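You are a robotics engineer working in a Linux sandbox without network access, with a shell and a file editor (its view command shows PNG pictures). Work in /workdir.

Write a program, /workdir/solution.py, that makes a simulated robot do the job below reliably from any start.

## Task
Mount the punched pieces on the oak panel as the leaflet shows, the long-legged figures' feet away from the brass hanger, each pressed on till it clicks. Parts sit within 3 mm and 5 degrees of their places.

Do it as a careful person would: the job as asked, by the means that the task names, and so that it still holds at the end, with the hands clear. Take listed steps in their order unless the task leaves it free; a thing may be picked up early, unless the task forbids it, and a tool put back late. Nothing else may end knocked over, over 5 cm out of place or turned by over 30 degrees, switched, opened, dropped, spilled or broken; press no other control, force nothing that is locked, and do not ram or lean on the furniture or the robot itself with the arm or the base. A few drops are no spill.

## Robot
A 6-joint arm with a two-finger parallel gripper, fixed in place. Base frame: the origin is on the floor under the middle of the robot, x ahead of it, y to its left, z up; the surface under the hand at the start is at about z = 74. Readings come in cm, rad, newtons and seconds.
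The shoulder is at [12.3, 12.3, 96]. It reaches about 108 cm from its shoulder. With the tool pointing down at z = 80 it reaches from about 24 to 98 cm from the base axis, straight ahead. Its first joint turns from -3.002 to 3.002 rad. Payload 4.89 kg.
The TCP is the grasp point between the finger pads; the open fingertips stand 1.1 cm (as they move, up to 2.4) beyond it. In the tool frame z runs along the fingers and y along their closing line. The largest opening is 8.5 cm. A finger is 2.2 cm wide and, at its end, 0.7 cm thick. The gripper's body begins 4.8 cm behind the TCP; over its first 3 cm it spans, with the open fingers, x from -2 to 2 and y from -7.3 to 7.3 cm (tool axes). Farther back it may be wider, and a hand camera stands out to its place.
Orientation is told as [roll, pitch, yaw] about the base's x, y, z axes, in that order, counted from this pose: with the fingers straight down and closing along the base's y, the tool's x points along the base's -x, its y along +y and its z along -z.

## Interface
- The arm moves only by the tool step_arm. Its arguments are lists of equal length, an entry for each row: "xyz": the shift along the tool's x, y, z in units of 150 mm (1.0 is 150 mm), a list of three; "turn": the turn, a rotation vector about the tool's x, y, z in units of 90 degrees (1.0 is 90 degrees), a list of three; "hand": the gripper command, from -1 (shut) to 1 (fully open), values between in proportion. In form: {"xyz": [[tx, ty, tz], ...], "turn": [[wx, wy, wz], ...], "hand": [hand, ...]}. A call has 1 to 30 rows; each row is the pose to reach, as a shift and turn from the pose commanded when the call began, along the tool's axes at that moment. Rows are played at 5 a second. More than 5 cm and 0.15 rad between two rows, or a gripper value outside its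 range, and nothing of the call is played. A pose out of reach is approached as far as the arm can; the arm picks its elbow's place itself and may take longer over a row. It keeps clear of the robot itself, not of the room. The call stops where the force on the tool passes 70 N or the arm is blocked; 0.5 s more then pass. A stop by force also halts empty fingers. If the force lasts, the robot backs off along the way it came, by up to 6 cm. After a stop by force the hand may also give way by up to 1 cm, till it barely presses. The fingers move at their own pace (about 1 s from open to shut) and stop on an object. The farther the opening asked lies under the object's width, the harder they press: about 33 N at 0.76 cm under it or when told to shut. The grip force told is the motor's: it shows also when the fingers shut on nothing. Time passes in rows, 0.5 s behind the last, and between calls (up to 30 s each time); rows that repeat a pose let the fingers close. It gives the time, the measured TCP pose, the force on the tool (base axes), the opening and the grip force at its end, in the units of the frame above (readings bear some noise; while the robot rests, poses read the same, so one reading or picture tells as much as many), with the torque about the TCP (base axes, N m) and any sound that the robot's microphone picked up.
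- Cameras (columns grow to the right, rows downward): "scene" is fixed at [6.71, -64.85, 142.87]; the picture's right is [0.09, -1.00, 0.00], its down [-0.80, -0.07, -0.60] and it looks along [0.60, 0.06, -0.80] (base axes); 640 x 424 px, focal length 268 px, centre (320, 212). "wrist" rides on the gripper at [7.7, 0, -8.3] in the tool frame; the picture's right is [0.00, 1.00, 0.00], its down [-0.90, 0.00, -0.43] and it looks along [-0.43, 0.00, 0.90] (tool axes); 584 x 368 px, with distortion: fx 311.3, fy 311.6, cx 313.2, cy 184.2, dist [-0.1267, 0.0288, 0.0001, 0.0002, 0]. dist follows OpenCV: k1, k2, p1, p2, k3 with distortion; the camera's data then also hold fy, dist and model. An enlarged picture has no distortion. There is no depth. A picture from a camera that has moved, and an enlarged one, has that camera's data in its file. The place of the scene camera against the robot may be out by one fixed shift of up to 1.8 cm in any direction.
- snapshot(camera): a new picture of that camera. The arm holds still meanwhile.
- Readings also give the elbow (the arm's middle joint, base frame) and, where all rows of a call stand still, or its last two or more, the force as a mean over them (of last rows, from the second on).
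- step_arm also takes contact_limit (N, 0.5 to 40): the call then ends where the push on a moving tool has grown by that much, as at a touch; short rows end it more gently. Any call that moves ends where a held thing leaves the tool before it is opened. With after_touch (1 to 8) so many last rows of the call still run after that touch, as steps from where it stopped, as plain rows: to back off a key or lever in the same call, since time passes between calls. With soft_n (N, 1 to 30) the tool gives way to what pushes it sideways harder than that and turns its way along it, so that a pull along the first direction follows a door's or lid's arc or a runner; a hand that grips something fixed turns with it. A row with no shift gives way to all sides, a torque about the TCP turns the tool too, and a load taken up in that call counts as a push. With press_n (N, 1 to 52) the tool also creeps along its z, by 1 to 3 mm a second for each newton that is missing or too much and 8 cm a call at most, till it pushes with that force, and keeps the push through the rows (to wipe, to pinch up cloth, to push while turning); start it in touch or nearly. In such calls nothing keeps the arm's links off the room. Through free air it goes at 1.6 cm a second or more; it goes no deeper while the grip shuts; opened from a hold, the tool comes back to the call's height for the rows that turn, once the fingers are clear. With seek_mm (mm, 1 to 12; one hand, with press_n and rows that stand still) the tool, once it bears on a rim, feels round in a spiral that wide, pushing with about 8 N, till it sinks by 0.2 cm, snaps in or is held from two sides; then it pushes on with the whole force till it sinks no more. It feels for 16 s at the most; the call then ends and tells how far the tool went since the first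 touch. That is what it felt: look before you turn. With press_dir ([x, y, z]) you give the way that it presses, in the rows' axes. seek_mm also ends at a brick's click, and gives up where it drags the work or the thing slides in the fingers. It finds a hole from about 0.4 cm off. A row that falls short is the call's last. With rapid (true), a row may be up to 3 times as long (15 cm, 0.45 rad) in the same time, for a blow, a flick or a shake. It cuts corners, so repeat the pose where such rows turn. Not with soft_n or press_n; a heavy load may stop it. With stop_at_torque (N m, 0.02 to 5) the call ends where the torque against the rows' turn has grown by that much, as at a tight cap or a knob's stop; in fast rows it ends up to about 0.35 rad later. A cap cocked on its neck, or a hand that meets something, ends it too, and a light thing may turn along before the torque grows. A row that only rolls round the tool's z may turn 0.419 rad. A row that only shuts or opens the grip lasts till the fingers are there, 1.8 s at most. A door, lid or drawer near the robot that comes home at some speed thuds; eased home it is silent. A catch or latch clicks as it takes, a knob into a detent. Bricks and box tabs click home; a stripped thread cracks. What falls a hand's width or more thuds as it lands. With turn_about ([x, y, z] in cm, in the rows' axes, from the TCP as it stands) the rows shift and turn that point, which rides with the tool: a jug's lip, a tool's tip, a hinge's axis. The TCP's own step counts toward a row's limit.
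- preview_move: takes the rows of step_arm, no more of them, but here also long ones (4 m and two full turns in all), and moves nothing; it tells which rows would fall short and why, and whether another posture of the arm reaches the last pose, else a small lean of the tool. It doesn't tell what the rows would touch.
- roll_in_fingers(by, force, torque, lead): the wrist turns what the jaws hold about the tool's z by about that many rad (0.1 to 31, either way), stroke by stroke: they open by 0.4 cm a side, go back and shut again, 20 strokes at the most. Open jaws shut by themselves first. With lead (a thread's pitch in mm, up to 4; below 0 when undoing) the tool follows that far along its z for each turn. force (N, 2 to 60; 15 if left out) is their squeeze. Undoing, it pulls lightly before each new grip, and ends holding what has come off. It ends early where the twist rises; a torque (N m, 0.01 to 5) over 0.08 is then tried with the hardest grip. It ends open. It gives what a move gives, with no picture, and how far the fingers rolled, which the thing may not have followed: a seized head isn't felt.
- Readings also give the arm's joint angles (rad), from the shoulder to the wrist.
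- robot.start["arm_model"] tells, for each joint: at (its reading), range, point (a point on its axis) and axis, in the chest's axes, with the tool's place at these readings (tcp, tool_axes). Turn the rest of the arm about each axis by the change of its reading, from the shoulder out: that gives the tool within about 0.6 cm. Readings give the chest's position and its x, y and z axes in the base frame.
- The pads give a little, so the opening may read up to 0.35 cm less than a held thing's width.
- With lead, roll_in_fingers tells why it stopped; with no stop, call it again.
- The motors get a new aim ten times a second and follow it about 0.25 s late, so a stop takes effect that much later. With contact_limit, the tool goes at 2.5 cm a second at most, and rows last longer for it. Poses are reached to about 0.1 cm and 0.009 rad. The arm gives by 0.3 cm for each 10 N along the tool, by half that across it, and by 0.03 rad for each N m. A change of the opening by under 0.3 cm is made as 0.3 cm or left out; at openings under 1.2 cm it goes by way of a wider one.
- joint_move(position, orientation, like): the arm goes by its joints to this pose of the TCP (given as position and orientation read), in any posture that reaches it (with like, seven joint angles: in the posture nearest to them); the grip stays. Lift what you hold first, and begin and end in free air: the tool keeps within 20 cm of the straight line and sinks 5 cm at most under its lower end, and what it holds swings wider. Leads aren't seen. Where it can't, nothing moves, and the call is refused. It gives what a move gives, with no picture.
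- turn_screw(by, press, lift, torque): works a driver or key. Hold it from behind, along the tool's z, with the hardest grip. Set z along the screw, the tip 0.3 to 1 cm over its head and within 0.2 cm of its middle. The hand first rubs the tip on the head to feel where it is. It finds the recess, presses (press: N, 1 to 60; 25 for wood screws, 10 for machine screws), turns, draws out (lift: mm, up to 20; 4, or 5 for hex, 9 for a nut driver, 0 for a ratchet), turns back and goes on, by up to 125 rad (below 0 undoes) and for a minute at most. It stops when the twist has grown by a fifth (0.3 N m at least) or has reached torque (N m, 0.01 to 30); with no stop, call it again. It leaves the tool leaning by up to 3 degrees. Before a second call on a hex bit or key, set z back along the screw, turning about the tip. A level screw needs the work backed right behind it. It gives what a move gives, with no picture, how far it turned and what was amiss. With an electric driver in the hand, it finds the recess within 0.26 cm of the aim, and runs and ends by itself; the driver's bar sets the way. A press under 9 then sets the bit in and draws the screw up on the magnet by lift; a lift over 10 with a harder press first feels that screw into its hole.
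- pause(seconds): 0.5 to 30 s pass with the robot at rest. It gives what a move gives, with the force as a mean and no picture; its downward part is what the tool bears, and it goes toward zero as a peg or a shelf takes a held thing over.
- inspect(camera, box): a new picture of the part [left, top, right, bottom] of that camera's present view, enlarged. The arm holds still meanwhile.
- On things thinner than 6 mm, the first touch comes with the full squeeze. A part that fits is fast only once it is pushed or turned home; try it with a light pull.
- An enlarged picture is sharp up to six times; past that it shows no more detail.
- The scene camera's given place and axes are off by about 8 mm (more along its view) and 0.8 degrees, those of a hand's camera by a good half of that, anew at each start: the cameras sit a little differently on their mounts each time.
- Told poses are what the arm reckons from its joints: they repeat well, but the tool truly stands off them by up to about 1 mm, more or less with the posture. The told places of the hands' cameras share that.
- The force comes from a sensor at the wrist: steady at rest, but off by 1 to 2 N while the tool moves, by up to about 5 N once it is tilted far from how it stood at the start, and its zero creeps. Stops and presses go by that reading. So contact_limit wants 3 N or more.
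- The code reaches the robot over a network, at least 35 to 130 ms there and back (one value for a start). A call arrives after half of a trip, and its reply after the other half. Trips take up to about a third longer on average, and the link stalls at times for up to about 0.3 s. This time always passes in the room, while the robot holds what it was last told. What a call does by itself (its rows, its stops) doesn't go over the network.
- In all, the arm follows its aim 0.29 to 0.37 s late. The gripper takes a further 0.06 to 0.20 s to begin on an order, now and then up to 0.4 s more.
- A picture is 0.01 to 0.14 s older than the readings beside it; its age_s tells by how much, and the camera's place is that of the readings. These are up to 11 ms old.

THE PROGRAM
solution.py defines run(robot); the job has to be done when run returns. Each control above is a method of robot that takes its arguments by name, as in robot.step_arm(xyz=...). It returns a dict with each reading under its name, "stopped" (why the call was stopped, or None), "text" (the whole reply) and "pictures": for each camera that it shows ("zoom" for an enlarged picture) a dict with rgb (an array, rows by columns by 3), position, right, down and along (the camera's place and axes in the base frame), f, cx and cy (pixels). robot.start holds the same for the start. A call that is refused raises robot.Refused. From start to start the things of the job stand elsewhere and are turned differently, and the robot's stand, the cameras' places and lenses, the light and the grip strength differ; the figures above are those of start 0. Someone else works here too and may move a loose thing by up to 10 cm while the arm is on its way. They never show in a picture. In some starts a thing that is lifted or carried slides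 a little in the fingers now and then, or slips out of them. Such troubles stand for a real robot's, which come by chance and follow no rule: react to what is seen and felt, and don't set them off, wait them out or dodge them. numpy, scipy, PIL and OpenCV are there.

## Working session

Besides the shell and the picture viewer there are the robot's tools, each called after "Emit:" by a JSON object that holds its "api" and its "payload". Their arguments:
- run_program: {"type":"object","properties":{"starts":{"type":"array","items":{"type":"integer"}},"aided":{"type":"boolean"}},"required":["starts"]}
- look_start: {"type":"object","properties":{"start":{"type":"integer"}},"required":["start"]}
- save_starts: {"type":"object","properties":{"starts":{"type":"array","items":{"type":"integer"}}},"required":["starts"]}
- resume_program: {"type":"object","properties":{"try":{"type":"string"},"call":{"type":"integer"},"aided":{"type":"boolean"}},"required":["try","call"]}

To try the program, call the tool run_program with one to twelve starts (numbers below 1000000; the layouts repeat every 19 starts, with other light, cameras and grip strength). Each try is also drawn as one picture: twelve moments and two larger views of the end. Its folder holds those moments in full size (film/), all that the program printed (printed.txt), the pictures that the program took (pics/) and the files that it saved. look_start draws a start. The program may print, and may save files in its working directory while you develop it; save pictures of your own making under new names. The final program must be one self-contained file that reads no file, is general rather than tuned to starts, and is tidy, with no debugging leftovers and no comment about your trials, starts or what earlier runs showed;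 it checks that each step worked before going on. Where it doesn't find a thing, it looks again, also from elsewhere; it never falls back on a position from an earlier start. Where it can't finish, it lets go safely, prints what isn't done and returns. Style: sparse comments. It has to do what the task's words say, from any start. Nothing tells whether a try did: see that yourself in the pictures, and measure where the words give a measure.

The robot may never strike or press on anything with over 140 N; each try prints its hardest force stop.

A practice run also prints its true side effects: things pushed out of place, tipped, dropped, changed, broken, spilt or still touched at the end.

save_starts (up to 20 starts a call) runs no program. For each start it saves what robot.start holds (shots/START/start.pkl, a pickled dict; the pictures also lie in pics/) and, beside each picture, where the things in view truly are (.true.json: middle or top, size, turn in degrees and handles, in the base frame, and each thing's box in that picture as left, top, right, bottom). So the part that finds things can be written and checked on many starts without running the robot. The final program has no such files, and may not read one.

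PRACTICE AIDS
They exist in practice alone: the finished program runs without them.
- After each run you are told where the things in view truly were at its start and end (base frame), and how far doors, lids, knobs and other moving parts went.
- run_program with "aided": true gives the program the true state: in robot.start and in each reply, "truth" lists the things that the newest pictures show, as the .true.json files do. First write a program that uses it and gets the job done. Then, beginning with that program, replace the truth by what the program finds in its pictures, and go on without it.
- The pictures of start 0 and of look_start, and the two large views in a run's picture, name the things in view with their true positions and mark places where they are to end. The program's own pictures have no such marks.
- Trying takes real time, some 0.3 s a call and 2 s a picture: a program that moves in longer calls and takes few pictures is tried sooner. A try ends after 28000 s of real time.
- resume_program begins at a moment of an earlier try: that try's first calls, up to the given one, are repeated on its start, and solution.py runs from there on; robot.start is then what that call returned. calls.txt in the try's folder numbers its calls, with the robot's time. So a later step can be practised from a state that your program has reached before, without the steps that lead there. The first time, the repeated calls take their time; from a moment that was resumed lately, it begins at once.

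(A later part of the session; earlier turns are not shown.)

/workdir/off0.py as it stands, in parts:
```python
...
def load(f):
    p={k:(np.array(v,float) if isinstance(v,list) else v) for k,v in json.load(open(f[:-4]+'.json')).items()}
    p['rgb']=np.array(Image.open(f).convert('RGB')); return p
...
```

```bash
mkdir -p /workdir/src; cd /workdir; cat > src/a_model.py <<'E'
"""Mounts the twelve punched pieces on the oak panel, in the leaflet's order.

Lengths are in cm, poses are 4 x 4 matrices in the base frame. A piece's frame lies in the middle
of its stitched face, x along it (toward a figure's head). The panel's frame lies in the middle of
its floor, x toward the hanger. The mat's frame lies on its top, x away from the robot.
"""
import itertools

import cv2
import numpy as np
from scipy.optimize import least_squares
from scipy.spatial.transform import Rotation


# ---------------------------------------------------------------- geometry

def pose(xyz=(0, 0, 0), turn=(0, 0, 0)):
    T = np.eye(4)
    T[:3, :3] = cv2.Rodrigues(np.array(turn, float))[0]
    T[:3, 3] = xyz
    return T


def shift(x=0.0, y=0.0, z=0.0):
    return pose((x, y, z))


def level(xyz, yaw):
    return pose(xyz, (0, 0, yaw))


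def pitched(angle):
    return pose(turn=(0, angle, 0))


def rolled(angle):
    return pose(turn=(angle, 0, 0))


def apply(T, points):
    return np.asarray(points, float) @ T[:3, :3].T + T[:3, 3]


def turn_of(T):
    return Rotation.from_matrix(T[:3, :3]).as_rotvec()


def yaw_of(T):
    return np.arctan2(T[1, 0] - T[0, 1], T[0, 0] + T[1, 1])


def tilt_of(T):
    return np.arccos(np.clip(T[2, 2], -1, 1))


def apart(A, B):
    return np.linalg.norm(A[:2, 3] - B[:2, 3])


def wrap(angle):
    return (angle + np.pi) % (2 * np.pi) - np.pi


def ticks(half, step):
    n = int(half / step + 1e-6)
    return np.arange(-n, n + 1) * step


def grid(half_x, half_y, step):
    x, y = np.meshgrid(ticks(half_x, step), ticks(half_y, step))
    return np.dstack([x, y, 0 * x])


def box(xs, ys, zs):
    return np.array(list(itertools.product(xs, ys, zs)), float)


def blur(image, sigma):
    return cv2.GaussianBlur(np.asarray(image, np.float32), (0, 0), sigma)


inv = np.linalg.inv
HALF_TURN = level((0, 0, 0), np.pi)
DOWN = pitched(np.pi)


# ---------------------------------------------------------------- the kit

STITCH = 0.18
# The figures' stitches: one word of 30 bits for each row, from the foot end to the head end.
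HORNED_ROWS = """0 0 0 80 f003e0 1f003f0 3f803f0 7f803f8 7f003f8 fe080dc e01c01c 1c01c01c 1c01e01c
1c03e018 1c03e038 1e03e078 f03e0f0 783e1e0 3c1e3c0 1f9cf80 ffff00 7ffe00 1ff800 1e780 bffc0 3ff9e0
dffe60 e7f9a0 dff6e0 f1e340 67ffe0 7fffe0 7fffe0 fc41f0 1f0e078 3e0f03c 3c0f03c 780f01e 701f81e
601f80e e01f81e e00f01e e00f01c e0073fc 7f063f8 7f007f8 7f807f0 3f007f0 1f003e0 400000 0 0 0"""
LEGGED_ROWS = """0 c1e00 163100 222100 622100 222300 3a2e00 62800 62800 63800""" + " 63000" * 18 + """
63018 6023018 6033018 703f03c f03f07c 783f0fc 7c3f9f8 7fffff8 7fffff8 3fffff8 1fffff0 ffffe0 3ff700
f000 1f800 1f800 1f800 1f800 1f800 1f000 1f000 e000 e000 4000 0"""


def figure_stitches(rows):
    return np.array([[int(word, 16) >> (29 - bit) & 1 for word in rows.split()] for bit in range(30)])


def ladder_stitches():
    stitches = np.ones((14, 53))
    stitches[3:11, np.isin(np.arange(53) % 13, (2, 3, 6, 7, 10, 11))] = 0
    stitches[[2, 11]] = 0
    return stitches


def border_stitches():
    across, along = np.mgrid[:12, :105]
    return abs((along + 2) % 12 - 6) + abs(across - 5.5) > 5


class Kind:
    """A sort of piece: its size, its yarn's pattern and its places on the panel."""

    def __init__(self, name, size, yarn, stitches, places, place_yaw=0.0, peg=3.0, grip_depth=0.9):
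        self.name, self.yarn, self.peg, self.grip_depth = name, yarn, peg, grip_depth
        self.length, self.width, self.height = size
        self.stitches = np.float32(stitches)
        self.directed = yarn == "white"
        self.places = [level((x, y, self.height), place_yaw) for x, y in places]

    def pattern(self, points):
        fine = blur(np.kron(self.stitches, np.ones((6, 6))), 1)
        at = np.float32(points[..., :2] / (STITCH / 6) + (np.array(fine.shape[::-1]) - 1) / 2)
        return cv2.remap(fine, at, None, cv2.INTER_LINEAR)

    def face(self, step, margin=-0.1):
        return grid(self.length / 2 + margin, self.width / 2 + margin, step)

    def corners(self, margin=0.0):
        x, y = self.length / 2 + margin, self.width / 2 + margin
        return box((-x, x), (-y, y), (-self.height, 0))


ROWS = (4.825, -4.825)
KINDS = [
    Kind("diamond border", (18.75, 2.15, 1.8), "red", border_stitches(),
         [(10.8, 0), (-10.8, 0)], np.pi / 2, peg=7.0),
    Kind("red ladder strip", (9.45, 2.5, 1.8), "red", ladder_stitches(),
         [(x, y) for x in ROWS for y in (8.15, -8.15)]),
    Kind("yellow ladder strip", (9.45, 2.5, 1.8), "yellow", ladder_stitches(), [(x, 0) for x in ROWS]),
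    Kind("horned figure block", (9.45, 5.35, 3.4), "white", figure_stitches(HORNED_ROWS),
         [(ROWS[0], 4.075), (ROWS[0], -4.075)], grip_depth=1.3),
    Kind("long-legged figure block", (9.45, 5.35, 3.0), "white", figure_stitches(LEGGED_ROWS),
         [(ROWS[1], 4.075), (ROWS[1], -4.075)], grip_depth=1.0),
]
PEGS = np.array([apply(place, (side * kind.peg, 0, 0.28 - kind.height))
                 for kind in KINDS for place in kind.places for side in (-1, 1)])
PANEL_HALF = np.array([13.4, 10.9])
PANEL_FLOOR, RIM_HEIGHT, RIM_WIDTH = 1.6, 0.7, 1.3
MAT_HALF = np.array([18.5, 48.0])
MAT_TOP = 74.6


def fingertip(gap):
    """How far the fingertips stand beyond the TCP."""
    return np.interp(gap, (0, 2.3, 3.6, 5.4, 6.6, 8.5), (2.34, 2.38, 2.28, 1.99, 1.71, 1.1))


def hand_boxes(gap):
    tip, y = fingertip(gap), gap / 2 - 0.03
    pad = box((-1.15, 1.15), (y, y + 0.8), (tip - 4, tip + 0.05))
    back = box((-0.8, 0.8), (y, y + 1.5), (tip - 4, tip - 0.3))
    knuckle = box((-1.5, 1.5), (y, y + 2.0), (tip - 7, tip - 3.1))
    link = np.vstack([box((-0.9, 0.9), (y + 1, y + 3.9), (tip - 3.4,)), box((-1.2, 1.2), (3, 7.6), (-6,))])
    return [part * (1, side, 1) for part in (pad, back, knuckle, link) for side in (-1, 1)]


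E
cat > src/b_vision.py <<'E'
# ---------------------------------------------------------------- seeing

class View:
    """A picture with its camera's pose; mount corrects the told pose."""

    def __init__(self, picture, mount=np.eye(4)):
        self.picture = picture
        self.rgb = np.float32(picture["rgb"])
        axes = np.array([picture["right"], picture["down"], picture["along"]], float).T
        self.told = pose(picture["position"], Rotation.from_matrix(axes).as_rotvec())
        self.camera = self.told @ mount
        self.clear = np.zeros(self.rgb.shape[:2], np.uint8)
        self.clear[2:-2, 2:-2] = 1

    def project(self, points):
        p = self.picture
        q = apply(inv(self.camera), points)
        depth = np.maximum(q[..., 2], 0.2 * np.linalg.norm(q, axis=-1))
        x, y = q[..., 0] / depth, q[..., 1] / depth
        k1, k2, p1, p2, k3 = p.get("dist", np.zeros(5))
        r = x * x + y * y
        s = np.maximum(1 + r * (k1 + r * (k2 + r * k3)), 0.5)
        u = (x * s + 2 * p1 * x * y + p2 * (r + 2 * x * x)) * p["f"] + p["cx"] - 0.5
        v = (y * s + p1 * (r + 2 * y * y) + 2 * p2 * x * y) * p.get("fy", p["f"]) + p["cy"] - 0.5
        return np.float32(np.clip(np.stack([u, v], -1), -9000, 9000))

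    def cover(self, corners):
        cv2.fillConvexPoly(self.clear, cv2.convexHull(np.int32(self.project(corners).round())), 0)

    def sample(self, points):
        """Colours at a 2-D array of points, and whether each one is in sight."""
        at = self.project(points)
        return cv2.remap(self.rgb, at, None, cv2.INTER_LINEAR), cv2.remap(self.clear, at, None, cv2.INTER_NEAREST) > 0


def yarn_strength(rgb, yarn):
    r, g, b = np.moveaxis(rgb, -1, 0)
    if yarn == "red":
        return np.maximum(r - 1.7 * np.maximum(g, b), 0) / 70
    if yarn == "yellow":
        return np.maximum(np.minimum(r, g) - 1.8 * b, 0) / 60
    return np.maximum(2 * rgb.min(-1) - rgb.max(-1), 0) / 170


def yarn_shade(rgb, yarn):
    r, g, b = np.moveaxis(rgb, -1, 0)
    return r - g if yarn == "red" else r + g - b


def is_teal(rgb):
    r, g, b = np.moveaxis(rgb, -1, 0)
    return (g > 1.25 * r + 3) & (b > 1.2 * r + 3) & (b < 1.22 * g)


def is_oak(rgb):
    r, g, b = np.moveaxis(rgb, -1, 0)
    return (r > 1.1 * g) & (r < 1.65 * g) & (g > 1.2 * b) & (g < 2.4 * b) & (r > 50)


def peaks(image, seen, template, turns, count, floor):
    """The best matches of a turning template: (score, offset from the middle in px, angle)."""
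    size = int(np.hypot(*template.shape)) | 1
    middle = (np.array(template.shape[::-1]) - 1) / 2
    image = np.float32(np.where(seen, image, template.mean()))
    best, angles = np.full(image.shape, -1.0), np.zeros(image.shape)
    for angle in turns:
        R = level((0, 0, 0), angle)[:2, :2]
        warp = np.c_[R, size // 2 - R @ middle]
        mask = cv2.warpAffine(np.ones_like(template), warp, (size, size), flags=cv2.INTER_NEAREST)
        kernel = cv2.warpAffine(template, warp, (size, size), borderMode=cv2.BORDER_REPLICATE)
        mask /= mask.sum()
        kernel -= (kernel * mask).sum()
        kernel *= mask / np.sqrt((kernel ** 2 * mask).sum())
        match, mean, square = (cv2.filter2D(a, -1, k, borderType=cv2.BORDER_CONSTANT)
                               for a, k in ((image, kernel), (image, mask), (image ** 2, mask)))
        score = match / np.sqrt(np.maximum(square - mean ** 2, 0) + 0.01)
        angles[score > best] = angle
        best = np.maximum(best, score)
    found = []
    while len(found) < count and best.max() > floor:
        row, col = np.unravel_index(best.argmax(), best.shape)
        found.append((best[row, col], np.array([col, row]) - np.array(best.shape[::-1]) // 2, angles[row, col]))
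        spot = ((float(col), float(row)), (1.3 * template.shape[1], 1.0 * template.shape[0]),
                np.degrees(angles[row, col]))
        cv2.fillConvexPoly(best, np.int32(cv2.boxPoints(spot)), -1)
    return found


def snap_piece(view, kind, guesses, reach):
    """Of several rough poses, each slid within reach, the one that shows the pattern best."""
    step = 0.12
    template = blur(kind.pattern(kind.face(step)), 1.0)
    template -= template.mean()
    ones = np.ones_like(template)
    area = grid(kind.length / 2 + reach[0], kind.width / 2 + reach[1], step)
    best = (-1.0, guesses[0])
    for guess in guesses:
        rgb, seen = view.sample(apply(guess, area))
        seen = np.float32(seen)
        image = blur(yarn_strength(rgb, kind.yarn) * seen, 0.8) / (blur(seen, 0.8) + 1e-3) * seen
        n, t, i, ii, it = (cv2.matchTemplate(a, k, cv2.TM_CCORR) for a, k in (
            (seen, ones), (seen, template), (image, ones), (image ** 2, ones), (image, template)))
        n = np.maximum(n, 1)
        score = (it - i * t / n) / np.sqrt((np.maximum(ii - i * i / n, 0) + 0.01 * n) * (template ** 2).sum())
        row, col = np.unravel_index(score.argmax(), score.shape)
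        if score[row, col] > best[0]:
            x, y = (np.array([col, row]) - np.array(score.shape[::-1]) // 2) * step
            best = (score[row, col], guess @ shift(x, y))
    return best


def fit_piece(view, kind, guess):
    """Aligns the pattern in all six freedoms: (pose, correlation, share of the face in sight)."""
    step = 0.06
    face = kind.face(step)
    pattern = kind.pattern(face)
    x, y = face[..., 0], face[..., 1]
    T, match, share = guess, 0.0, 0.0
    for sigma in (3.0, 3.0, 2.5, 2.0, 2.0, 1.5, 1.5, 1.5, 1.5, 1.5):
        rgb, seen = view.sample(apply(T, face))
        share = seen.mean()
        eye = apply(inv(T), view.camera[:3, 3])
        if share < 0.3 or eye[2] < 3:
            return guess, 0.0, share
        norm = blur(seen, sigma) + 1e-4
        softness = 0.6 * np.linalg.norm(eye) / view.picture["f"] / step
        image = blur(yarn_shade(rgb, kind.yarn) * seen, sigma) / norm
        model = blur(blur(pattern, softness) * seen, sigma) / norm
        use = seen & (norm > 0.8)
        gy, gx = np.gradient(model, step)
        gz = (gx * (x - eye[0]) + gy * (y - eye[1])) / eye[2]
        light = np.stack([model, model * x, model * y, 1 + 0 * x, x, y], -1)[use]
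        gain = np.linalg.lstsq(light, image[use], rcond=None)[0]
        if gain[0] < 10:
            return guess, 0.0, share
        error = (image[use] - light @ gain) / gain[0]
        match = np.corrcoef(image[use], model[use])[0, 1]
        J = np.hstack([-np.stack([gx, gy, gz, gz * y, -gz * x, gy * x - gx * y], -1)[use], light])
        weighted = J.T / (1 + (error / 0.25) ** 2)
        damping = np.diag([1, 1, 1, 20, 20, 20] + [1e-3] * 6)
        change = np.linalg.solve(weighted @ J + damping, weighted @ error)
        T = T @ pose(change[:3], change[3:6])
    if np.average(yarn_strength(rgb, kind.yarn), weights=pattern * seen + 1e-9) < 0.25:
        match = 0.0
    return T, match, share


def track_piece(view, kind, guesses, reach):
    score, T = snap_piece(view, kind, guesses, reach)
    return fit_piece(view, kind, T) if score > 0.4 else (T, 0.0, 0.0)


def find_pieces(view, kind, centre, radius, ground):
    """The pieces of a kind that lie face up around centre: [(pose, quality)]."""
    step = 0.3
    plane = shift(centre[0], centre[1], ground + kind.height + 0.5)
    half = radius + kind.length / 2
    rgb, seen = view.sample(apply(plane, grid(step * int(half / step), step * int(half / step), step / 3)))
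    image = blur(yarn_strength(rgb, kind.yarn) * seen, 3)[::3, ::3]
    outline = kind.face(step, 0.0 if kind.directed else 0.7)[-1, -1]
    template = blur(kind.pattern(grid(outline[0], outline[1], step / 3)), 3)[::3, ::3]
    turns = np.arange(0, 2 * np.pi if kind.directed else np.pi, 1.1 / kind.length)
    eye = view.camera[:3, 3]
    found = []
    for _, offset, angle in peaks(image, seen[::3, ::3], template, turns, len(kind.places) + 4, 0.5):
        spot = apply(plane, (*(offset * step), 0))
        rise = (eye - spot) / (eye - spot)[2]
        fits = [track_piece(view, kind, [level(spot + rise * z, angle + flip) @ pitched(slope)
                                         for z in (-0.5, 1.2, 2.9) for slope in ticks(0.21, 0.07)], (2.5, 0.8))
                for flip in ((0, np.pi) if kind.directed else (0,))]
        T, match, share = max(fits, key=lambda fit: fit[1])
        if match > 0.85 and share > 0.55 and tilt_of(T) < 0.9 and -2 < T[2, 3] - ground - kind.height < 7:
            found.append((T, match * share))
    return found


def find_mat(views):
    """The mat's frame from all the teal that the views show, or None."""
    step = 0.5
    area = apply(shift(z=MAT_TOP), grid(140, 140, step))
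    teal = np.zeros(area.shape[:2], np.uint8)
    for view in views:
        rgb, seen = view.sample(area)
        teal |= is_teal(rgb) & seen
    teal = cv2.morphologyEx(teal, cv2.MORPH_OPEN, np.ones((3, 3)))
    count, labels, stats, centres = cv2.connectedComponentsWithStats(teal)
    if count < 2:
        return None
    sizes = stats[:, cv2.CC_STAT_AREA] * step ** 2
    largest = 1 + sizes[1:].argmax()
    parts = [k for k in range(1, count)
             if sizes[k] > 150 and np.linalg.norm(centres[k] - centres[largest]) * step < 80]
    if not parts:
        return None
    centre, size, angle = cv2.minAreaRect(np.float32(area[np.isin(labels, parts)][:, :2]))
    mat = level((*centre, MAT_TOP), np.radians(angle + (90 if size[0] > size[1] else 0)))
    return mat if mat[:2, 0] @ mat[:2, 3] > 0 else mat @ HALF_TURN


def find_panel(view, centre, radius, ground):
    """The panel's rough pose, either way round, from its oak rim; or None."""
    step = 0.5
    plane = shift(centre[0], centre[1], ground + PANEL_FLOOR + RIM_HEIGHT)
    rgb, seen = view.sample(apply(plane, grid(radius + 18, radius + 18, step)))
    outside = (abs(grid(*(PANEL_HALF + 2.5), step)[..., :2]) - PANEL_HALF).max(-1)
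    template = blur(np.where(outside > 0, 0, np.where(outside > -RIM_WIDTH, 1, 0.5)), 1)
    image = blur(np.where(is_oak(rgb), 1, np.where(is_teal(rgb), 0, 0.3)), 1)
    for _, offset, angle in peaks(image, seen, template, np.arange(0, np.pi, 0.04), 1, 0.45):
        return plane @ level((*(offset * step), -RIM_HEIGHT), angle)
    return None


def hanger_side(view, panel):
    """Above zero if the brass hanger shows at the panel's +x end, below zero if at the other."""
    def brass(end):
        shares = []
        for z in (-1.4, -0.7, 0.0):
            rgb, seen = view.sample(apply(end @ shift(PANEL_HALF[0] + 1.3, 0, z), grid(0.9, 1.4, 0.1)))
            shares.append(np.mean((yarn_strength(rgb, "yellow") > 0.2) & seen))
        return max(shares)
    return brass(panel) - brass(panel @ HALF_TURN)


def panel_marks(view, panel, reach):
    """Sightings of pegs and outline as rows (ray in the camera, point and direction of a line)."""
    marks = []
    to_camera = inv(view.camera) @ panel

    def note(found, point, direction):
        ray = apply(to_camera, found)
        marks.append(np.r_[ray / np.linalg.norm(ray), point, direction])

    patch = grid(reach + 0.35, reach + 0.35, 0.04)
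    for peg in PEGS:
        rgb, seen = view.sample(apply(panel, peg + patch))
        rgb = blur(rgb, 1.2)
        if seen.all() and is_oak(rgb).mean() > 0.6:
            blue = rgb[..., 2] / (rgb[..., 0] + 5)
            brass = np.clip((np.median(blue) - blue - 0.06) / 0.08, 0, 1) * (rgb[..., 0] < 2.2 * rgb[..., 1])
            core = patch.reshape(-1, 3)[blur(brass, 4).argmax()]
            brass *= np.linalg.norm(patch - core, axis=-1) < 0.55
            if 0.08 < brass.sum() * 0.04 ** 2 < 0.6:
                found = peg + np.average(patch.reshape(-1, 3), 0, brass.ravel())
                note(found, peg, (1, 0, 0))
                note(found, peg, (0, 1, 0))

    eye = apply(inv(panel), view.camera[:3, 3])
    across = grid(reach + 0.3, 0.3, 0.04)
    for axis, side in itertools.product((0, 1), (-1, 1)):
        out, along = np.eye(3)[axis] * side, np.eye(3)[1 - axis]
        z = RIM_HEIGHT if eye @ out < PANEL_HALF[axis] else -PANEL_FLOOR
        for s in ticks(PANEL_HALF[1 - axis] - 0.8, 2.0):
            if axis == 0 and abs(s) < 3:
                continue
            point = out * PANEL_HALF[axis] + along * s + (0, 0, z)
            rgb, seen = view.sample(apply(panel, point + across[..., :1] * out + across[..., 1:2] * along))
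            line = blur(rgb, 1.0).mean(0)
            fall = -np.gradient(line[:, 0] - line[:, 2])
            k = 6 + fall[6:-6].argmax()
            if seen.all() and is_oak(line[k - 6]) and is_teal(line[k + 6]) and fall[k] > 0:
                weight = np.maximum(fall[k - 5:k + 6] - 0.5 * fall[k], 0)
                note(point + out * np.average(across[0, k - 5:k + 6, 0], weights=weight), point, along)
    return np.reshape(marks, (-1, 9))


def mark_errors(marks, camera, panel):
    """How far each sighting passes from its line, in cm."""
    T = inv(panel) @ camera
    normal = np.cross(marks[:, :3] @ T[:3, :3].T, marks[:, 6:])
    return ((marks[:, 3:6] - T[:3, 3]) * normal).sum(1) / np.linalg.norm(normal, axis=1)


def fit_panel(views, panel, mount, reaches, calibrate=False):
    """Refines the panel's pose and, to calibrate, the camera's mount: (panel, mount, support)."""
    spread = np.array([2, 2, 0.3, 0.3, 0.003, 0.003] + [0.5] * 3 + [0.01] * 3 if calibrate else [2, 2, 0.02, 0.3])
    support = 0
    for reach in reaches:
        marks = [panel_marks(view, panel, reach) for view in views]

        def unpack(v):
            v = np.r_[v * spread, np.zeros(12 - len(v))]
            return panel @ pose(v[:3], (v[4], v[5], v[3])), mount @ pose(v[6:9], v[9:])

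        def errors(v):
            T, M = unpack(v)
            return np.concatenate([mark_errors(m, view.told @ M, T) / 0.04 for m, view in zip(marks, views)] + [v])

        best = least_squares(errors, 0 * spread, loss="soft_l1").x
        panel, mount = unpack(least_squares(errors, best, loss="cauchy").x)
        for view in views:
            view.camera = view.told @ mount
        good = np.vstack([m[abs(mark_errors(m, view.camera, panel)) < 0.12] for m, view in zip(marks, views)])
        support = min(good[:, 6].sum(), good[:, 7].sum()) if len(good) > 0.6 * sum(map(len, marks)) else 0
    return panel, mount, support


E
cat > t1.py <<'E'
import pickle,json,time,sys
exec(open('src/a_model.py').read()+open('src/b_vision.py').read())
def tool(d): return pose(d['position'],Rotation.from_euler('xyz',d['orientation']).as_rotvec())@DOWN
for s in range(19):
    d=pickle.load(open(f'shots/{s}/start.pkl','rb'))
    T=json.load(open(f'shots/{s}/pics/000_scene.true.json'))['things']
    sv=View(d['pictures']['scene']); t0=time.time()
    mat=find_mat([sv]); pan=find_panel(sv,mat[:2,3],25,MAT_TOP)
    tp=level(T[0]['centre'],np.radians(T[0]['yaw']+90))@shift(-1.15)
    tm=[t for t in T if 'teal' in t['name']]
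    print(s,'mat',np.round(mat[:2,3]-tm[0]['centre'][:2],1) if tm else '',round(np.degrees(yaw_of(mat)),1),'panel',None if pan is None else (np.round(pan[:2,3]-tp[:2,3],1),round(np.degrees(wrap(2*(yaw_of(pan)-yaw_of(tp)))/2))),end=' ')
    v=View(d['pictures']['wrist'])
    for b in hand_boxes(8.5): v.cover(apply(tool(d),b))
    t0=time.time(); o=[]
    for k in KINDS:
        f=find_pieces(v,k,v.camera[:2,3]+[15,0],28,MAT_TOP); used=set()
        for t in T:
            if t['name']!=k.name: continue
            P=level([*t['centre'][:2],t['centre'][2]+k.height/2],np.radians(t['yaw']+(0 if k.length>10 else 90)))
            sh=v.sample(apply(P,k.face(.2)))[1].mean()
            m=[i for i,(F,q) in enumerate(f) if apart(F,P)<2.5]; used|=set(m)
            dist=np.linalg.norm(P[:3,3]-v.camera[:3,3])
            if m: F,q=f[m[0]]; o.append(f"{k.name[:3]} e{apart(F,P):.1f} z{F[2,3]-P[2,3]:.1f} q{q:.2f}"+(f" t{np.degrees(tilt_of(F)):.0f}/{t['tilt']}" if t['tilt'] or tilt_of(F)>.06 else '')+(' FLIP' if k.directed and abs(wrap(yaw_of(F)-yaw_of(P)))>1 else ''))
            elif sh>.6: o.append(f"{k.name[:3]} MISS sh{sh:.1f} d{dist:.0f}")
        o+=[f'FALSE {k.name[:3]} {f[i][1]:.2f} {np.round(f[i][0][:3,3])}' for i in range(len(f)) if i not in used]
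    print(round(time.time()-t0,1),'s\n    ',' | '.join(o))
E
python3 t1.py
```

```text
0 mat [ 0.3 -2.1] -45.0 panel (array([ 0.2, -2.2]), -1) 3.3 s
     dia e0.8 z-0.8 q0.95 t4/0 | red MISS sh1.0 d37 | red MISS sh1.0 d43 | yel MISS sh1.0 d40 | hor e0.8 z-0.6 q0.99 | lon e0.5 z-0.3 q0.96
1 mat [-0.4  0.8] -45.0 panel (array([-1.3,  0.2]), 0) 3.1 s
     dia MISS sh0.8 d58 | red MISS sh1.0 d52 | red e0.4 z-0.2 q0.93 t13/0 | yel MISS sh0.7 d65 | lon e0.3 z0.1 q1.00
2 mat  -44.7 panel (array([-1.7, -1.6]), 0) 3.6 s
     dia e0.6 z-1.0 q0.90 | red MISS sh1.0 d50 | red MISS sh1.0 d61 | yel MISS sh1.0 d56 | hor e0.5 z-0.7 q1.00
3 mat [0.4 1.3] -45.0 panel (array([0. , 0.7]), 0) 3.3 s
     dia e0.3 z0.4 q0.89 | red MISS sh1.0 d43 | red MISS sh1.0 d53 | yel MISS sh1.0 d51 | hor e0.4 z0.5 q1.00 | lon e0.3 z0.6 q1.00
4 mat [ 1.2 -0.3] -45.3 panel (array([ 1., -1.]), 0) 3.3 s
     dia e1.2 z-0.6 q0.94 | red MISS sh1.0 d37 | hor e0.6 z0.2 q0.99
5 mat [-1.4  0.6] -45.0 panel (array([-1.7, -0.1]), 0) 3.2 s
     red MISS sh1.0 d41 | red e0.4 z0.2 q0.92 | red MISS sh1.0 d38 | yel MISS sh0.6 d46 | hor e0.3 z0.2 q1.00
6 mat  -45.0 panel (array([0.2, 0. ]), 0) 3.2 s
     dia e0.8 z-0.5 q0.97 | red MISS sh0.9 d43 | red MISS sh1.0 d46 | yel MISS sh1.0 d40 | hor e0.6 z-0.5 q1.00 | lon e0.8 z-0.3 q1.00
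7 mat [-1.4 -0.2] -45.0 panel (array([-1.2,  0.2]), 0) 3.5 s
     red MISS sh1.0 d47 | red MISS sh1.0 d72 | red MISS sh1.0 d50 | hor e0.7 z0.1 q0.99 | hor MISS sh1.0 d51 | lon e0.4 z0.3 q0.99
8 mat  -45.7 panel (array([-1.6, -1.2]), 0) 3.4 s
     dia MISS sh1.0 d53 | red MISS sh1.0 d45 | yel MISS sh1.0 d63 | hor e0.7 z0.0 q0.98 | lon e1.3 z0.3 q0.90
9 mat [-1.2 -1.4] -45.0 panel (array([-2.1, -2. ]), 0) 3.4 s
     dia MISS sh0.7 d52 | red MISS sh1.0 d44 | red MISS sh1.0 d62 | red MISS sh0.7 d43 | yel MISS sh1.0 d62 | hor e0.8 z-0.2 q0.99 | lon e1.0 z-0.0 q0.98
10 mat  -46.3 panel (array([-0.6,  1.6]), 0) 3.1 s
     dia e0.3 z-0.9 q0.96 | red MISS sh1.0 d61 | red MISS sh1.0 d51 | yel MISS sh1.0 d51 | hor e0.4 z-0.7 q1.00 | lon e0.4 z-0.5 q1.00
11 mat [0.1 2.2] -45.0 panel (array([-0.8,  1.6]), 0) 3.2 s
     dia e0.7 z-0.2 q0.94 | red MISS sh1.0 d60 | red MISS sh1.0 d48 | red MISS sh1.0 d47 | yel MISS sh1.0 d46 | lon e0.8 z0.6 q0.98
12 mat [0.3 0.5] -45.0 panel (array([0.2, 0.3]), -1) 3.3 s
     dia MISS sh1.0 d61 | red MISS sh1.0 d64 | red MISS sh1.0 d75 | red MISS sh1.0 d46 | red e0.3 z0.3 q0.68 t12/0 | yel MISS sh1.0 d52 | hor e0.5 z0.5 q1.00 | lon e0.4 z0.8 q0.97
13 mat [-0.   0.7] -45.0 panel (array([0.1, 0.6]), 0) 3.8 s
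     dia e0.2 z0.4 q0.64 | dia e0.4 z0.1 q0.69 | red MISS sh1.0 d49 | red MISS sh1.0 d66 | red MISS sh1.0 d54 | yel MISS sh1.0 d46 | hor e0.2 z0.4 q0.99 | lon MISS sh1.0 d63
14 mat  -45.5 panel (array([ 1.1, -0.1]), 0) 3.1 s
     dia e0.3 z0.7 q0.91 t15/19 | red MISS sh0.9 d43 | red MISS sh1.0 d38 | yel MISS sh1.0 d40 | hor e0.5 z0.7 q0.99 | lon e0.5 z0.8 q1.00
15 mat  -44.7 panel (array([-1.2,  0.9]), 0) 3.7 s
     dia e0.2 z-0.3 q0.93 t3/0 | red MISS sh1.0 d39 | yel MISS sh1.0 d56 | hor e0.2 z-0.1 q0.99 | lon MISS sh1.0 d54
16 mat  -44.8 panel (array([1. , 0.2]), 0) 3.0 s
     dia e0.4 z0.4 q0.93 | red MISS sh1.0 d48 | yel MISS sh1.0 d46 | hor e0.4 z0.9 q0.69 | lon MISS sh1.0 d57
17 mat [ 0.9 -0.5] -44.2 panel (array([ 0.6, -0.7]), 0) 3.5 s
     dia MISS sh1.0 d48 | red MISS sh0.9 d65 | red MISS sh1.0 d42 | hor e0.3 z-0.0 q0.99 | lon e0.4 z0.2 q0.87
18 mat [1.1 1.9] -45.0 panel (array([0.7, 1.3]), 0) 3.3 s
     dia e0.3 z-0.1 q0.96 | red MISS sh1.0 d64 | red e0.1 z-0.5 q0.88 | red MISS sh1.0 d40 | yel MISS sh1.0 d42 | hor e0.3 z-0.0 q0.96 | lon e0.2 z0.1 q1.00
```

```bash
cd /workdir; cat > t2.py <<'E'
import pickle,json,time,sys
exec(open('src/a_model.py').read()+open('src/b_vision.py').read())
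def tool(d): return pose(d['position'],Rotation.from_euler('xyz',d['orientation']).as_rotvec())@DOWN
rows=[]
for s in (0,4,5,14):
    d=pickle.load(open(f'shots/{s}/start.pkl','rb'))
    T=json.load(open(f'shots/{s}/pics/000_scene.true.json'))['things']
    v=View(d['pictures']['wrist'])
    for b in hand_boxes(8.5): v.cover(apply(tool(d),b))
    for k in KINDS[1:3]:
        for t in T:
            if t['name']!=k.name: continue
            P=level([*t['centre'][:2],t['centre'][2]+k.height/2],np.radians(t['yaw']+(0 if k.length>10 else 90)))
            dist=np.linalg.norm(P[:3,3]-v.camera[:3,3])
            if v.sample(apply(P,k.face(.2)))[1].mean()<.9 or dist>45: continue
            sc,S=snap_piece(v,k,[P],(1.5,1.5)); F,m,sh=fit_piece(v,k,S)
            print(s,k.name,round(dist),round(sc,2),round(m,2),np.round((inv(P)@F)[:3,3],1),np.round(turn_of(inv(P)@F),2))
            rgb=v.sample(apply(F,k.face(.05,1)))[0]
            rows.append(np.hstack([rgb]+[np.dstack([a]*3) for a in (yarn_strength(rgb,k.yarn)*200,yarn_shade(rgb,k.yarn)*1.5,rgb[...,0]*1.5,rgb@[.6,1.2,.2])]))
cv2.imwrite('pics/c1.png',np.clip(np.vstack(rows[:7])[...,::-1],0,255).astype(np.uint8))
E
python3 t2.py
```

```text
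0 red ladder strip 37 0.3 0.0 [-0.6  0.1  0. ] [0. 0. 0.]
0 red ladder strip 43 0.06 0.0 [ 0.4 -1.6  0. ] [0. 0. 0.]
0 yellow ladder strip 40 0.27 0.0 [-0.1 -1.3  0. ] [ 0.  0. -0.]
4 red ladder strip 37 0.67 0.55 [ 0.4 -0.1  0.4] [ 0.13 -0.01 -0.01]
5 red ladder strip 41 0.33 0.91 [-0.7 -0.2 -0.9] [ 0.32  0.04 -0.01]
5 red ladder strip 33 0.78 0.92 [-0.1 -0.4  0.2] [0.01 0.01 0.  ]
5 red ladder strip 38 0.54 0.0 [-0.2  0.4  0. ] [0. 0. 0.]
14 red ladder strip 38 0.44 0.0 [-0.2 -0.2  0. ] [0. 0. 0.]
14 yellow ladder strip 40 0.23 0.91 [ 0.6 -0.1  0.1] [ 0.01 -0.03 -0.  ]
```

View /workdir/pics/c1.png

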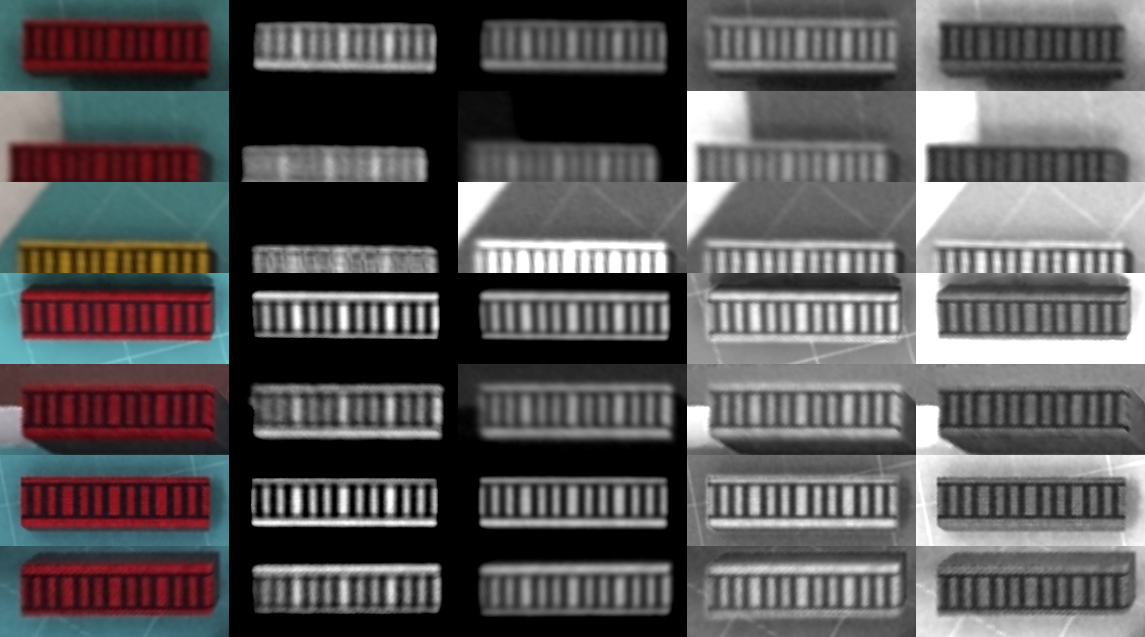

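```bash
cd /workdir; cat > ed.py <<'E'
def sub(f,*pairs):
    s=open(f).read()
    for a,b in zip(pairs[::2],pairs[1::2]):
        assert s.count(a)==1,(s.count(a),a)
        s=s.replace(a,b)
    open(f,'w').write(s)
E
python3 - <<'E'
from ed import sub
sub('src/a_model.py',
'def __init__(self, name, size, yarn, stitches, places,','def __init__(self, name, size, yarn, contrast, stitches, places,',
'self.name, self.yarn, self.peg, self.grip_depth = name, yarn, peg, grip_depth','self.name, self.yarn, self.contrast, self.peg, self.grip_depth = name, yarn, contrast, peg, grip_depth',
'"red", border_stitches','"red", -130, border_stitches','"red", ladder','"red", 25, ladder','"yellow", ladder_stitches(), ','"yellow", 90, ladder_stitches(),\n         ',
'"white", figure_stitches(H','"white", 160, figure_stitches(H','"white", figure_stitches(L','"white", 160, figure_stitches(L',
'    def face(self, step, margin=-0.1):','''    def shade(self, rgb):
        """Brightness, scaled so that the yarn stands out by about one."""
        return rgb @ np.float32((0.3, 0.59, 0.11)) / self.contrast

    def face(self, step, margin=-0.22):''')
sub('src/b_vision.py',
'''def yarn_shade(rgb, yarn):
    r, g, b = np.moveaxis(rgb, -1, 0)
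    return r - g if yarn == "red" else r + g - b


''','',
'blur(yarn_strength(rgb, kind.yarn) * seen, 0.8) / (blur(seen, 0.8) + 1e-3) * seen','blur(kind.shade(rgb) * seen, 0.5) / (blur(seen, 0.5) + 1e-3) * seen',
'yarn_shade(rgb, kind.yarn) * seen','kind.shade(rgb) * seen','gain[0] < 10','gain[0] < 0.1',
'(3.0, 3.0, 2.5, 2.0, 2.0, 1.5, 1.5, 1.5, 1.5, 1.5)','(2.5, 2.5, 2.0, 2.0, 1.5, 1.5, 1.0, 1.0, 1.0, 1.0)',
'np.corrcoef(image[use], model[use])[0, 1]','1 / np.sqrt(1 + error.var() / model[use].var())')
E
python3 t2.py; python3 t1.py | grep -v mat
```

```text
0 red ladder strip 37 0.68 0.97 [-0.8 -0.3 -0.8] [0.02 0.01 0.01]
     dia e0.8 z-0.8 q0.98 | red e0.8 z-0.8 q0.97 | red e1.4 z-1.4 q0.86 | yel e1.0 z-1.3 q0.97 | hor e0.8 z-0.6 q0.99 | lon e0.5 z-0.3 q0.98
     dia MISS sh0.9 d58 | red e0.4 z-0.4 q0.97 | red e0.4 z-0.3 q0.98 | yel MISS sh0.7 d65 | lon e0.3 z0.0 q1.00
     dia e0.5 z-1.0 q0.99 | red e0.4 z-0.9 q0.97 | red e1.5 z-1.8 q0.86 | yel MISS sh1.0 d56 | hor e0.5 z-0.7 q0.99
     dia e0.3 z0.4 q0.99 | red e0.4 z0.4 q0.98 | red e0.5 z0.5 q0.93 t10/8 | yel e0.3 z0.5 q0.94 | hor e0.4 z0.5 q1.00 | lon e0.3 z0.6 q1.00
     dia e0.7 z0.2 q0.98 | red e0.4 z0.2 q0.98 | hor e0.6 z0.2 q0.99
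     red MISS sh1.0 d41 | red e0.4 z0.2 q0.99 | red e0.3 z0.2 q0.98 | yel MISS sh0.6 d46 | hor e0.3 z0.2 q1.00
     dia e0.8 z-0.5 q0.99 | red e0.8 z-0.3 q0.92 | red e0.6 z-0.6 q0.91 | yel e0.7 z-0.6 q0.99 | hor e0.6 z-0.5 q0.99 | lon e0.8 z-0.3 q1.00
     dia e1.9 z0.7 q0.55 t3/0 | FALSE dia 0.55 [ 40. -30.  76.] | red e0.9 z-0.3 q0.97 | red MISS sh1.0 d72 | red e0.9 z-0.3 q0.95 | hor e0.7 z0.1 q0.99 | hor MISS sh1.0 d51 | lon e0.4 z0.3 q0.99
     dia e0.6 z-0.1 q0.97 t5/0 | red e0.7 z-0.1 q0.95 t5/0 | yel MISS sh1.0 d63 | hor e0.7 z0.0 q0.98 | lon e1.2 z0.3 q0.93
     dia MISS sh0.7 d52 | FALSE dia 0.77 [84.  7. 77.] | red e0.6 z-0.6 q0.98 | red MISS sh1.0 d62 | red e0.8 z-0.3 q0.61 | yel MISS sh1.0 d62 | hor e0.8 z-0.2 q0.99 | lon e1.0 z-0.0 q0.98
     dia e0.4 z-0.7 q0.99 | red MISS sh1.0 d61 | red e0.3 z-0.8 q0.94 | yel e0.5 z-0.6 q0.98 | hor e0.4 z-0.7 q0.99 | lon e0.4 z-0.5 q1.00
     dia e0.9 z0.6 q0.99 | red e0.4 z0.1 q0.85 | red e0.4 z0.2 q0.94 | red e0.6 z0.6 q0.97 | yel e0.6 z0.2 q0.98 | lon e0.8 z0.6 q0.99
     dia MISS sh1.0 d61 | red MISS sh1.0 d64 | red MISS sh1.0 d75 | red e0.5 z0.4 q0.95 | red e0.3 z0.3 q0.71 t5/0 | yel e0.7 z-0.1 q0.98 t6/7 | hor e0.5 z0.5 q1.00 | lon e0.3 z0.8 q0.98
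     dia e0.2 z0.7 q0.70 | dia e0.2 z0.5 q0.72 | red e0.4 z0.2 q0.95 | red MISS sh1.0 d66 | red MISS sh1.0 d54 | yel e0.3 z-0.1 q0.98 t20/19 | hor e0.2 z0.4 q0.99 | lon MISS sh1.0 d63
     dia e0.3 z0.6 q0.94 t17/19 | red e0.7 z0.3 q0.88 | red e0.4 z0.3 q0.97 | yel e0.5 z0.3 q0.99 | hor e0.5 z0.7 q0.99 | lon e0.5 z0.7 q1.00
     dia e0.2 z-0.3 q0.99 | red e0.1 z-0.3 q0.98 | yel MISS sh1.0 d56 | hor e0.2 z-0.1 q0.99 | lon MISS sh1.0 d54
     dia e0.3 z0.6 q0.99 | red e0.3 z0.5 q0.98 | yel e0.4 z0.4 q0.98 | hor e0.4 z0.9 q0.69 | lon MISS sh1.0 d57
     dia e0.2 z-0.2 q0.99 | red MISS sh1.0 d65 | red e0.4 z-0.2 q0.97 | hor e0.3 z-0.0 q0.99 | lon e0.3 z0.0 q0.88
     dia e0.3 z-0.0 q0.99 | red MISS sh1.0 d64 | red e0.2 z0.0 q0.98 | red e0.2 z-0.0 q0.98 | yel e0.2 z-0.1 q0.99 | hor e0.3 z-0.0 q0.96 | lon e0.2 z0.1 q1.00Traceback (most recent call last):
  File "/workdir/t2.py", line 19, in <module>
    rows.append(np.hstack([rgb]+[np.dstack([a]*3) for a in (yarn_strength(rgb,k.yarn)*200,yarn_shade(rgb,k.yarn)*1.5,rgb[...,0]*1.5,rgb@[.6,1.2,.2])]))
                                                                                          ^^^^^^^^^^
NameError: name 'yarn_shade' is not defined
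```

```bash
cd /workdir; cat > src/c_arm.py <<'E'
# ---------------------------------------------------------------- moving

class Failed(Exception):
    pass


class Arm:
    SHOULDER = np.array([6.0, 0.0, 96.0])
    SIDESTEP, STRETCH, WRIST, HAND = 13.4, 80.9, 10.0, 24.2
    TWIST_LIMIT = 3.02

    def __init__(self, robot):
        self.robot = robot
        self.opening = 8.5
        self.clicks = 0
        self.read(robot.start)

    def read(self, reply):
        turn = Rotation.from_euler("xyz", reply["orientation"]).as_rotvec()
        self.tool = pose(reply["position"], turn) @ DOWN
        self.gap = reply["finger_gap"]
        self.force = np.array(reply.get("mean force", reply["wrist_force"]))
        self.clicks += reply["text"].count("click")
        return not reply["stopped"] and "out of reach" not in reply["text"]

    def heading(self, point):
        x, y = point[:2] - self.SHOULDER[:2]
        return np.arctan2(y, x) - np.arcsin(min(1, self.SIDESTEP / np.hypot(x, y)))

    def twist(self, tool):
        """About how far the last joint is turned from the middle of its range."""
        return wrap(yaw_of(tool @ DOWN) - self.heading(apply(tool, (0, 0, -self.HAND))))

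    def reaches(self, tool):
        wrist = apply(tool, (0, 0, -self.HAND))
        plane = level(self.SHOULDER, self.heading(wrist))
        out, _, up = apply(inv(plane), wrist)
        lean = np.arctan2(tool[:3, 2] @ plane[:3, 0], -tool[2, 2])
        span = np.hypot(out - self.WRIST * np.cos(lean), up - self.WRIST * np.sin(lean))
        return out > 15 and span < self.STRETCH and abs(self.twist(tool)) < self.TWIST_LIMIT

    def play(self, path, **options):
        """Runs through the poses; False if the arm was stopped or fell short."""
        for start in range(0, len(path), 30):
            rows = [inv(self.tool) @ T for T in path[start:start + 30]]
            reply = self.robot.step_arm(xyz=[(row[:3, 3] / 15).tolist() for row in rows],
                                        turn=[(turn_of(row) / (np.pi / 2)).tolist() for row in rows],
                                        hand=[float(np.clip(self.opening / 4.25 - 1, -1, 1))] * len(rows), **options)
            if not self.read(reply):
                return False
        return True

    def line(self, start, goal, step=3.5):
        """Poses along a straight line that keep the last joint within its range."""
        def parts(tool):
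            upright = tool @ DOWN
            yaw = self.heading(apply(tool, (0, 0, -self.HAND))) + self.twist(tool)
            return np.r_[tool[:3, 3], turn_of(upright @ level((0, 0, 0), -yaw)), yaw]

        a, b = parts(start), parts(goal)
        rows = 1 + int(max(np.linalg.norm((b - a)[:3]) / step, np.linalg.norm((b - a)[3:]) / 0.125))
        return [pose(v[:3], v[3:6]) @ level((0, 0, 0), v[6]) @ DOWN for v in np.linspace(a, b, rows + 1)[1:]]

    def move(self, *goals, step=3.5, rest=2):
        path = []
        for start, goal in zip((self.tool,) + goals, goals):
            path += self.line(start, goal, step)
        return self.play(path + path[-1:] * rest)

    def travel(self, goal, height):
        """Goes to the goal, crossing over at no less than the height."""
        def raised(tool):
            return [shift(z=height - tool[2, 3]) @ tool] if tool[2, 3] < height - 0.3 else []
        return self.move(*raised(self.tool), *raised(goal), goal)

    def settle(self, goal):
        for _ in range(4):
            error = inv(self.tool) @ goal
            if abs(error[:2, 3]).max() < 0.06 and abs(turn_of(error)[2]) < 0.0055:
                break
            self.move(goal, rest=1)

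    def feel(self, goal, limit, step=0.4):
        """Goes slowly toward the goal; False if it touches something first."""
        return self.play(self.line(self.tool, goal, step), contact_limit=limit)

    def press(self, force, rows, **options):
        return self.play([self.tool] * rows, press_n=force, **options)

    def grip(self, opening, rows=4):
        self.opening = opening
        self.play([self.tool] * rows)


E
cat > src/dev.py <<'E'


import time as _time, pickle as _pickle
class _Log:
    def __init__(s, r): s.r=r; s.start=r.start; s.Refused=r.Refused; s.n=0; s.pics=[]; s.last=r.start
    def __getattr__(s, name):
        def call(**kw):
            d=getattr(s.r,name)(**kw); s.n+=1
            if 'position' in d:
                s.last=d
                opts={k:v for k,v in kw.items() if k not in('xyz','turn','hand')}
                known=('clock','position','orientation','wrist_force','mean force','torque','finger_','joint','elbow','chest')
                extra=[l.replace('the force on the tool changed by as much as was asked; the commanded pose now lies on the row\'s line, as far along as the tool got','touch') for l in d['text'].split('\n') if not l.startswith(known)]
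                print(f"  #{s.n} t{d['clock']} n{len(kw.get('xyz',[]))} {opts or ''} p{d['position']} o{d['orientation']} F{d.get('mean force',d['wrist_force'])} T{d['torque']} g{d['finger_gap']}/{d['finger_force']}",*extra)
            else:
                print(f'  #{s.n} {name} pic{len(s.pics)}'); s.pics.append((s.n,list(d['pictures'].values())[0],s.last['position'],s.last['orientation'],s.last['finger_gap'],d.get('truth')))
            return d
        return call
np.set_printoptions(precision=2,suppress=True,linewidth=200)
def fmt(T): return None if T is None else f"{T[:3,3]} yaw{np.degrees(yaw_of(T)):.1f} rp{np.degrees(turn_of(level((0,0,0),-yaw_of(T))@T))[:2]}"
_run=run
def run(robot):
    r=_Log(robot); t=_time.time()
    try: _run(r)
    finally:
        print('real',round(_time.time()-t),'cpu',round(_time.process_time()),'pics',len(r.pics))
        _pickle.dump([(n,{k:v for k,v in p.items() if k!='rgb'},*rest) for n,p,*rest in r.pics],open('pics.pkl','wb'))
E
cat > src/x_job.py <<'E'
CAMERA = np.array([7.7, 0.0, -8.3])
SIGHT = np.array([-0.43, 0.0, 0.903])
class Job:
    def __init__(self, robot):
        self.robot, self.arm = robot, Arm(robot)
        self.mount = np.eye(4)
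        self.ground = MAT_TOP
        self.mounted = []

    def look(self):
        view = View(self.robot.snapshot(camera="wrist")["pictures"]["wrist"], self.mount)
        for corners in hand_boxes(self.arm.gap):
            view.cover(apply(self.arm.tool, corners))
        return view

    def look_at(self, point, distance, twist=0.0, lean=0.0):
        arm = self.arm
        point = np.r_[point[:2], self.ground + 2]
        for pitch in np.arange(lean, -0.8, -0.05):
            tool = level(point, arm.heading(point) + twist) @ pitched(pitch) @ DOWN @ shift(*-(CAMERA + SIGHT * distance))
            if arm.reaches(tool): break
        arm.travel(tool, self.ground + 12)
        return self.look()

def run(robot):
    job = Job(robot); arm = job.arm
    scene = View(robot.start['pictures']['scene'])
    mat = find_mat([scene]); panel = find_panel(scene, mat[:2,3], 25, MAT_TOP)
    view = job.look_at(panel[:3,3], 32, 0, 0.4)
    panel = find_panel(view, panel[:2,3], 12, MAT_TOP); print(fmt(panel))
    panel,_,sup = fit_panel([view], panel, job.mount, (1.0,0.5)); print(fmt(panel), sup, hanger_side(view,panel))
    if hanger_side(view,panel)<0: panel=panel@HALF_TURN
    views=[view]+[job.look_at(panel[:3,3], *a) for a in ((21,1.6,0),(20,0,-0.1),(21,-1.6,0))]
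    panel,job.mount,sup=fit_panel(views,panel,job.mount,(1.0,0.5,0.35),True); print('panel',fmt(panel),'mount',fmt(job.mount),sup)
    job.ground=panel[2,3]-PANEL_FLOOR
    loose=[]
    for u in (-20,-37,20,37):
        c=apply(mat,(0,u,0)); view=job.look_at(apply(mat,(-1,u,0)),36,0,0.25)
        for k in KINDS:
            for T,q in find_pieces(view,k,c,24,job.ground):
                print(u,k.name,fmt(T),round(q,2))
                loose.append((q,k,T))
    loose.sort(key=lambda a:-a[0]); keep=[]
    for q,k,T in loose:
        if not any(k is k2 and apart(T,T2)<4 for k2,T2 in keep): keep.append((k,T))
    print(len(keep))
    n=0
    for k in KINDS:
        for place,T in zip(k.places,[T for k2,T in keep if k2 is k]):
            n+=1
            print('=====',k.name)
            hold=shift(-1.5 if k.length>10 else 0,0,fingertip(k.width)-k.grip_depth)@DOWN
            if abs(arm.twist(panel@place@hold))>1.6: 
                if k.directed: hold=HALF_TURN@hold
                else: place=place@HALF_TURN
            if not k.directed and abs(arm.twist(T@hold))>1.6: T=T@HALF_TURN
            arm.opening=k.width+0.9
            for h in (7,3):
                arm.travel(shift(z=h)@T@hold, job.ground+9 if h==7 else 0)
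                T,m,sh=track_piece(job.look(),k,[T],(2.5,1)); print('see',fmt(T),round(m,3),round(sh,2))
            arm.move(shift(z=2.6)@T@hold)
            arm.feel(T@hold,5); arm.grip(k.width-1,5)
            H=inv(arm.tool)@T; print('expect',fmt(DOWN@H))
            hover=shift(z=4.2)@panel@place@hold
            arm.travel(hover,hover[2,3])
            view=job.look()
            T,m,sh=track_piece(view,k,[arm.tool@H],(1,.3)); H=inv(arm.tool)@T; print('held',fmt(DOWN@H),round(m,3),round(sh,2))
            view.cover(apply(T,k.corners(.1)))
            for k2,p2 in job.mounted: view.cover(apply(panel@p2,k2.corners(.1)))
            P,_,sup=fit_panel([view],panel,job.mount,(.6,.35)); print('panel',fmt(inv(panel)@P),sup)
            seat=P@place@inv(H)
            arm.move(shift(z=3.8)@seat,rest=1); arm.settle(shift(z=3.8)@seat)
            def rel(tag): print(tag,fmt(inv(P@place)@arm.tool@H))
            rel('above')
            arm.feel(shift(z=1)@seat,4); arm.settle(shift(z=1)@seat); rel('near')
            arm.feel(shift(z=-.3)@seat,4,0.1); rel('touch')
            for f in (8,14,20,26):
                c=arm.clicks
                arm.press(f,6); rel(f'press{f}')
                if arm.clicks>c: break
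            arm.press(2,5); rel('ease')
            arm.grip(k.width+.7)
            arm.move(shift(z=7)@seat)
            T,m,sh=track_piece(job.look(),k,[P@place],(1,.5)); print('placed',fmt(inv(P@place)@T),round(m,3),round(sh,2))
            job.mounted.append((k,place))
    job.look_at(panel[:3,3], 32, 0, 0.4)
    arm.opening=8.5
    arm.move(level([47,-24,104],-0.83)@pitched(-0.55)@DOWN)
    robot.inspect(camera='wrist',box=[165,135,245,185])
E
cat src/a_model.py src/b_vision.py src/c_arm.py src/x_job.py src/dev.py > solution.py
```

```text
(no output)
```

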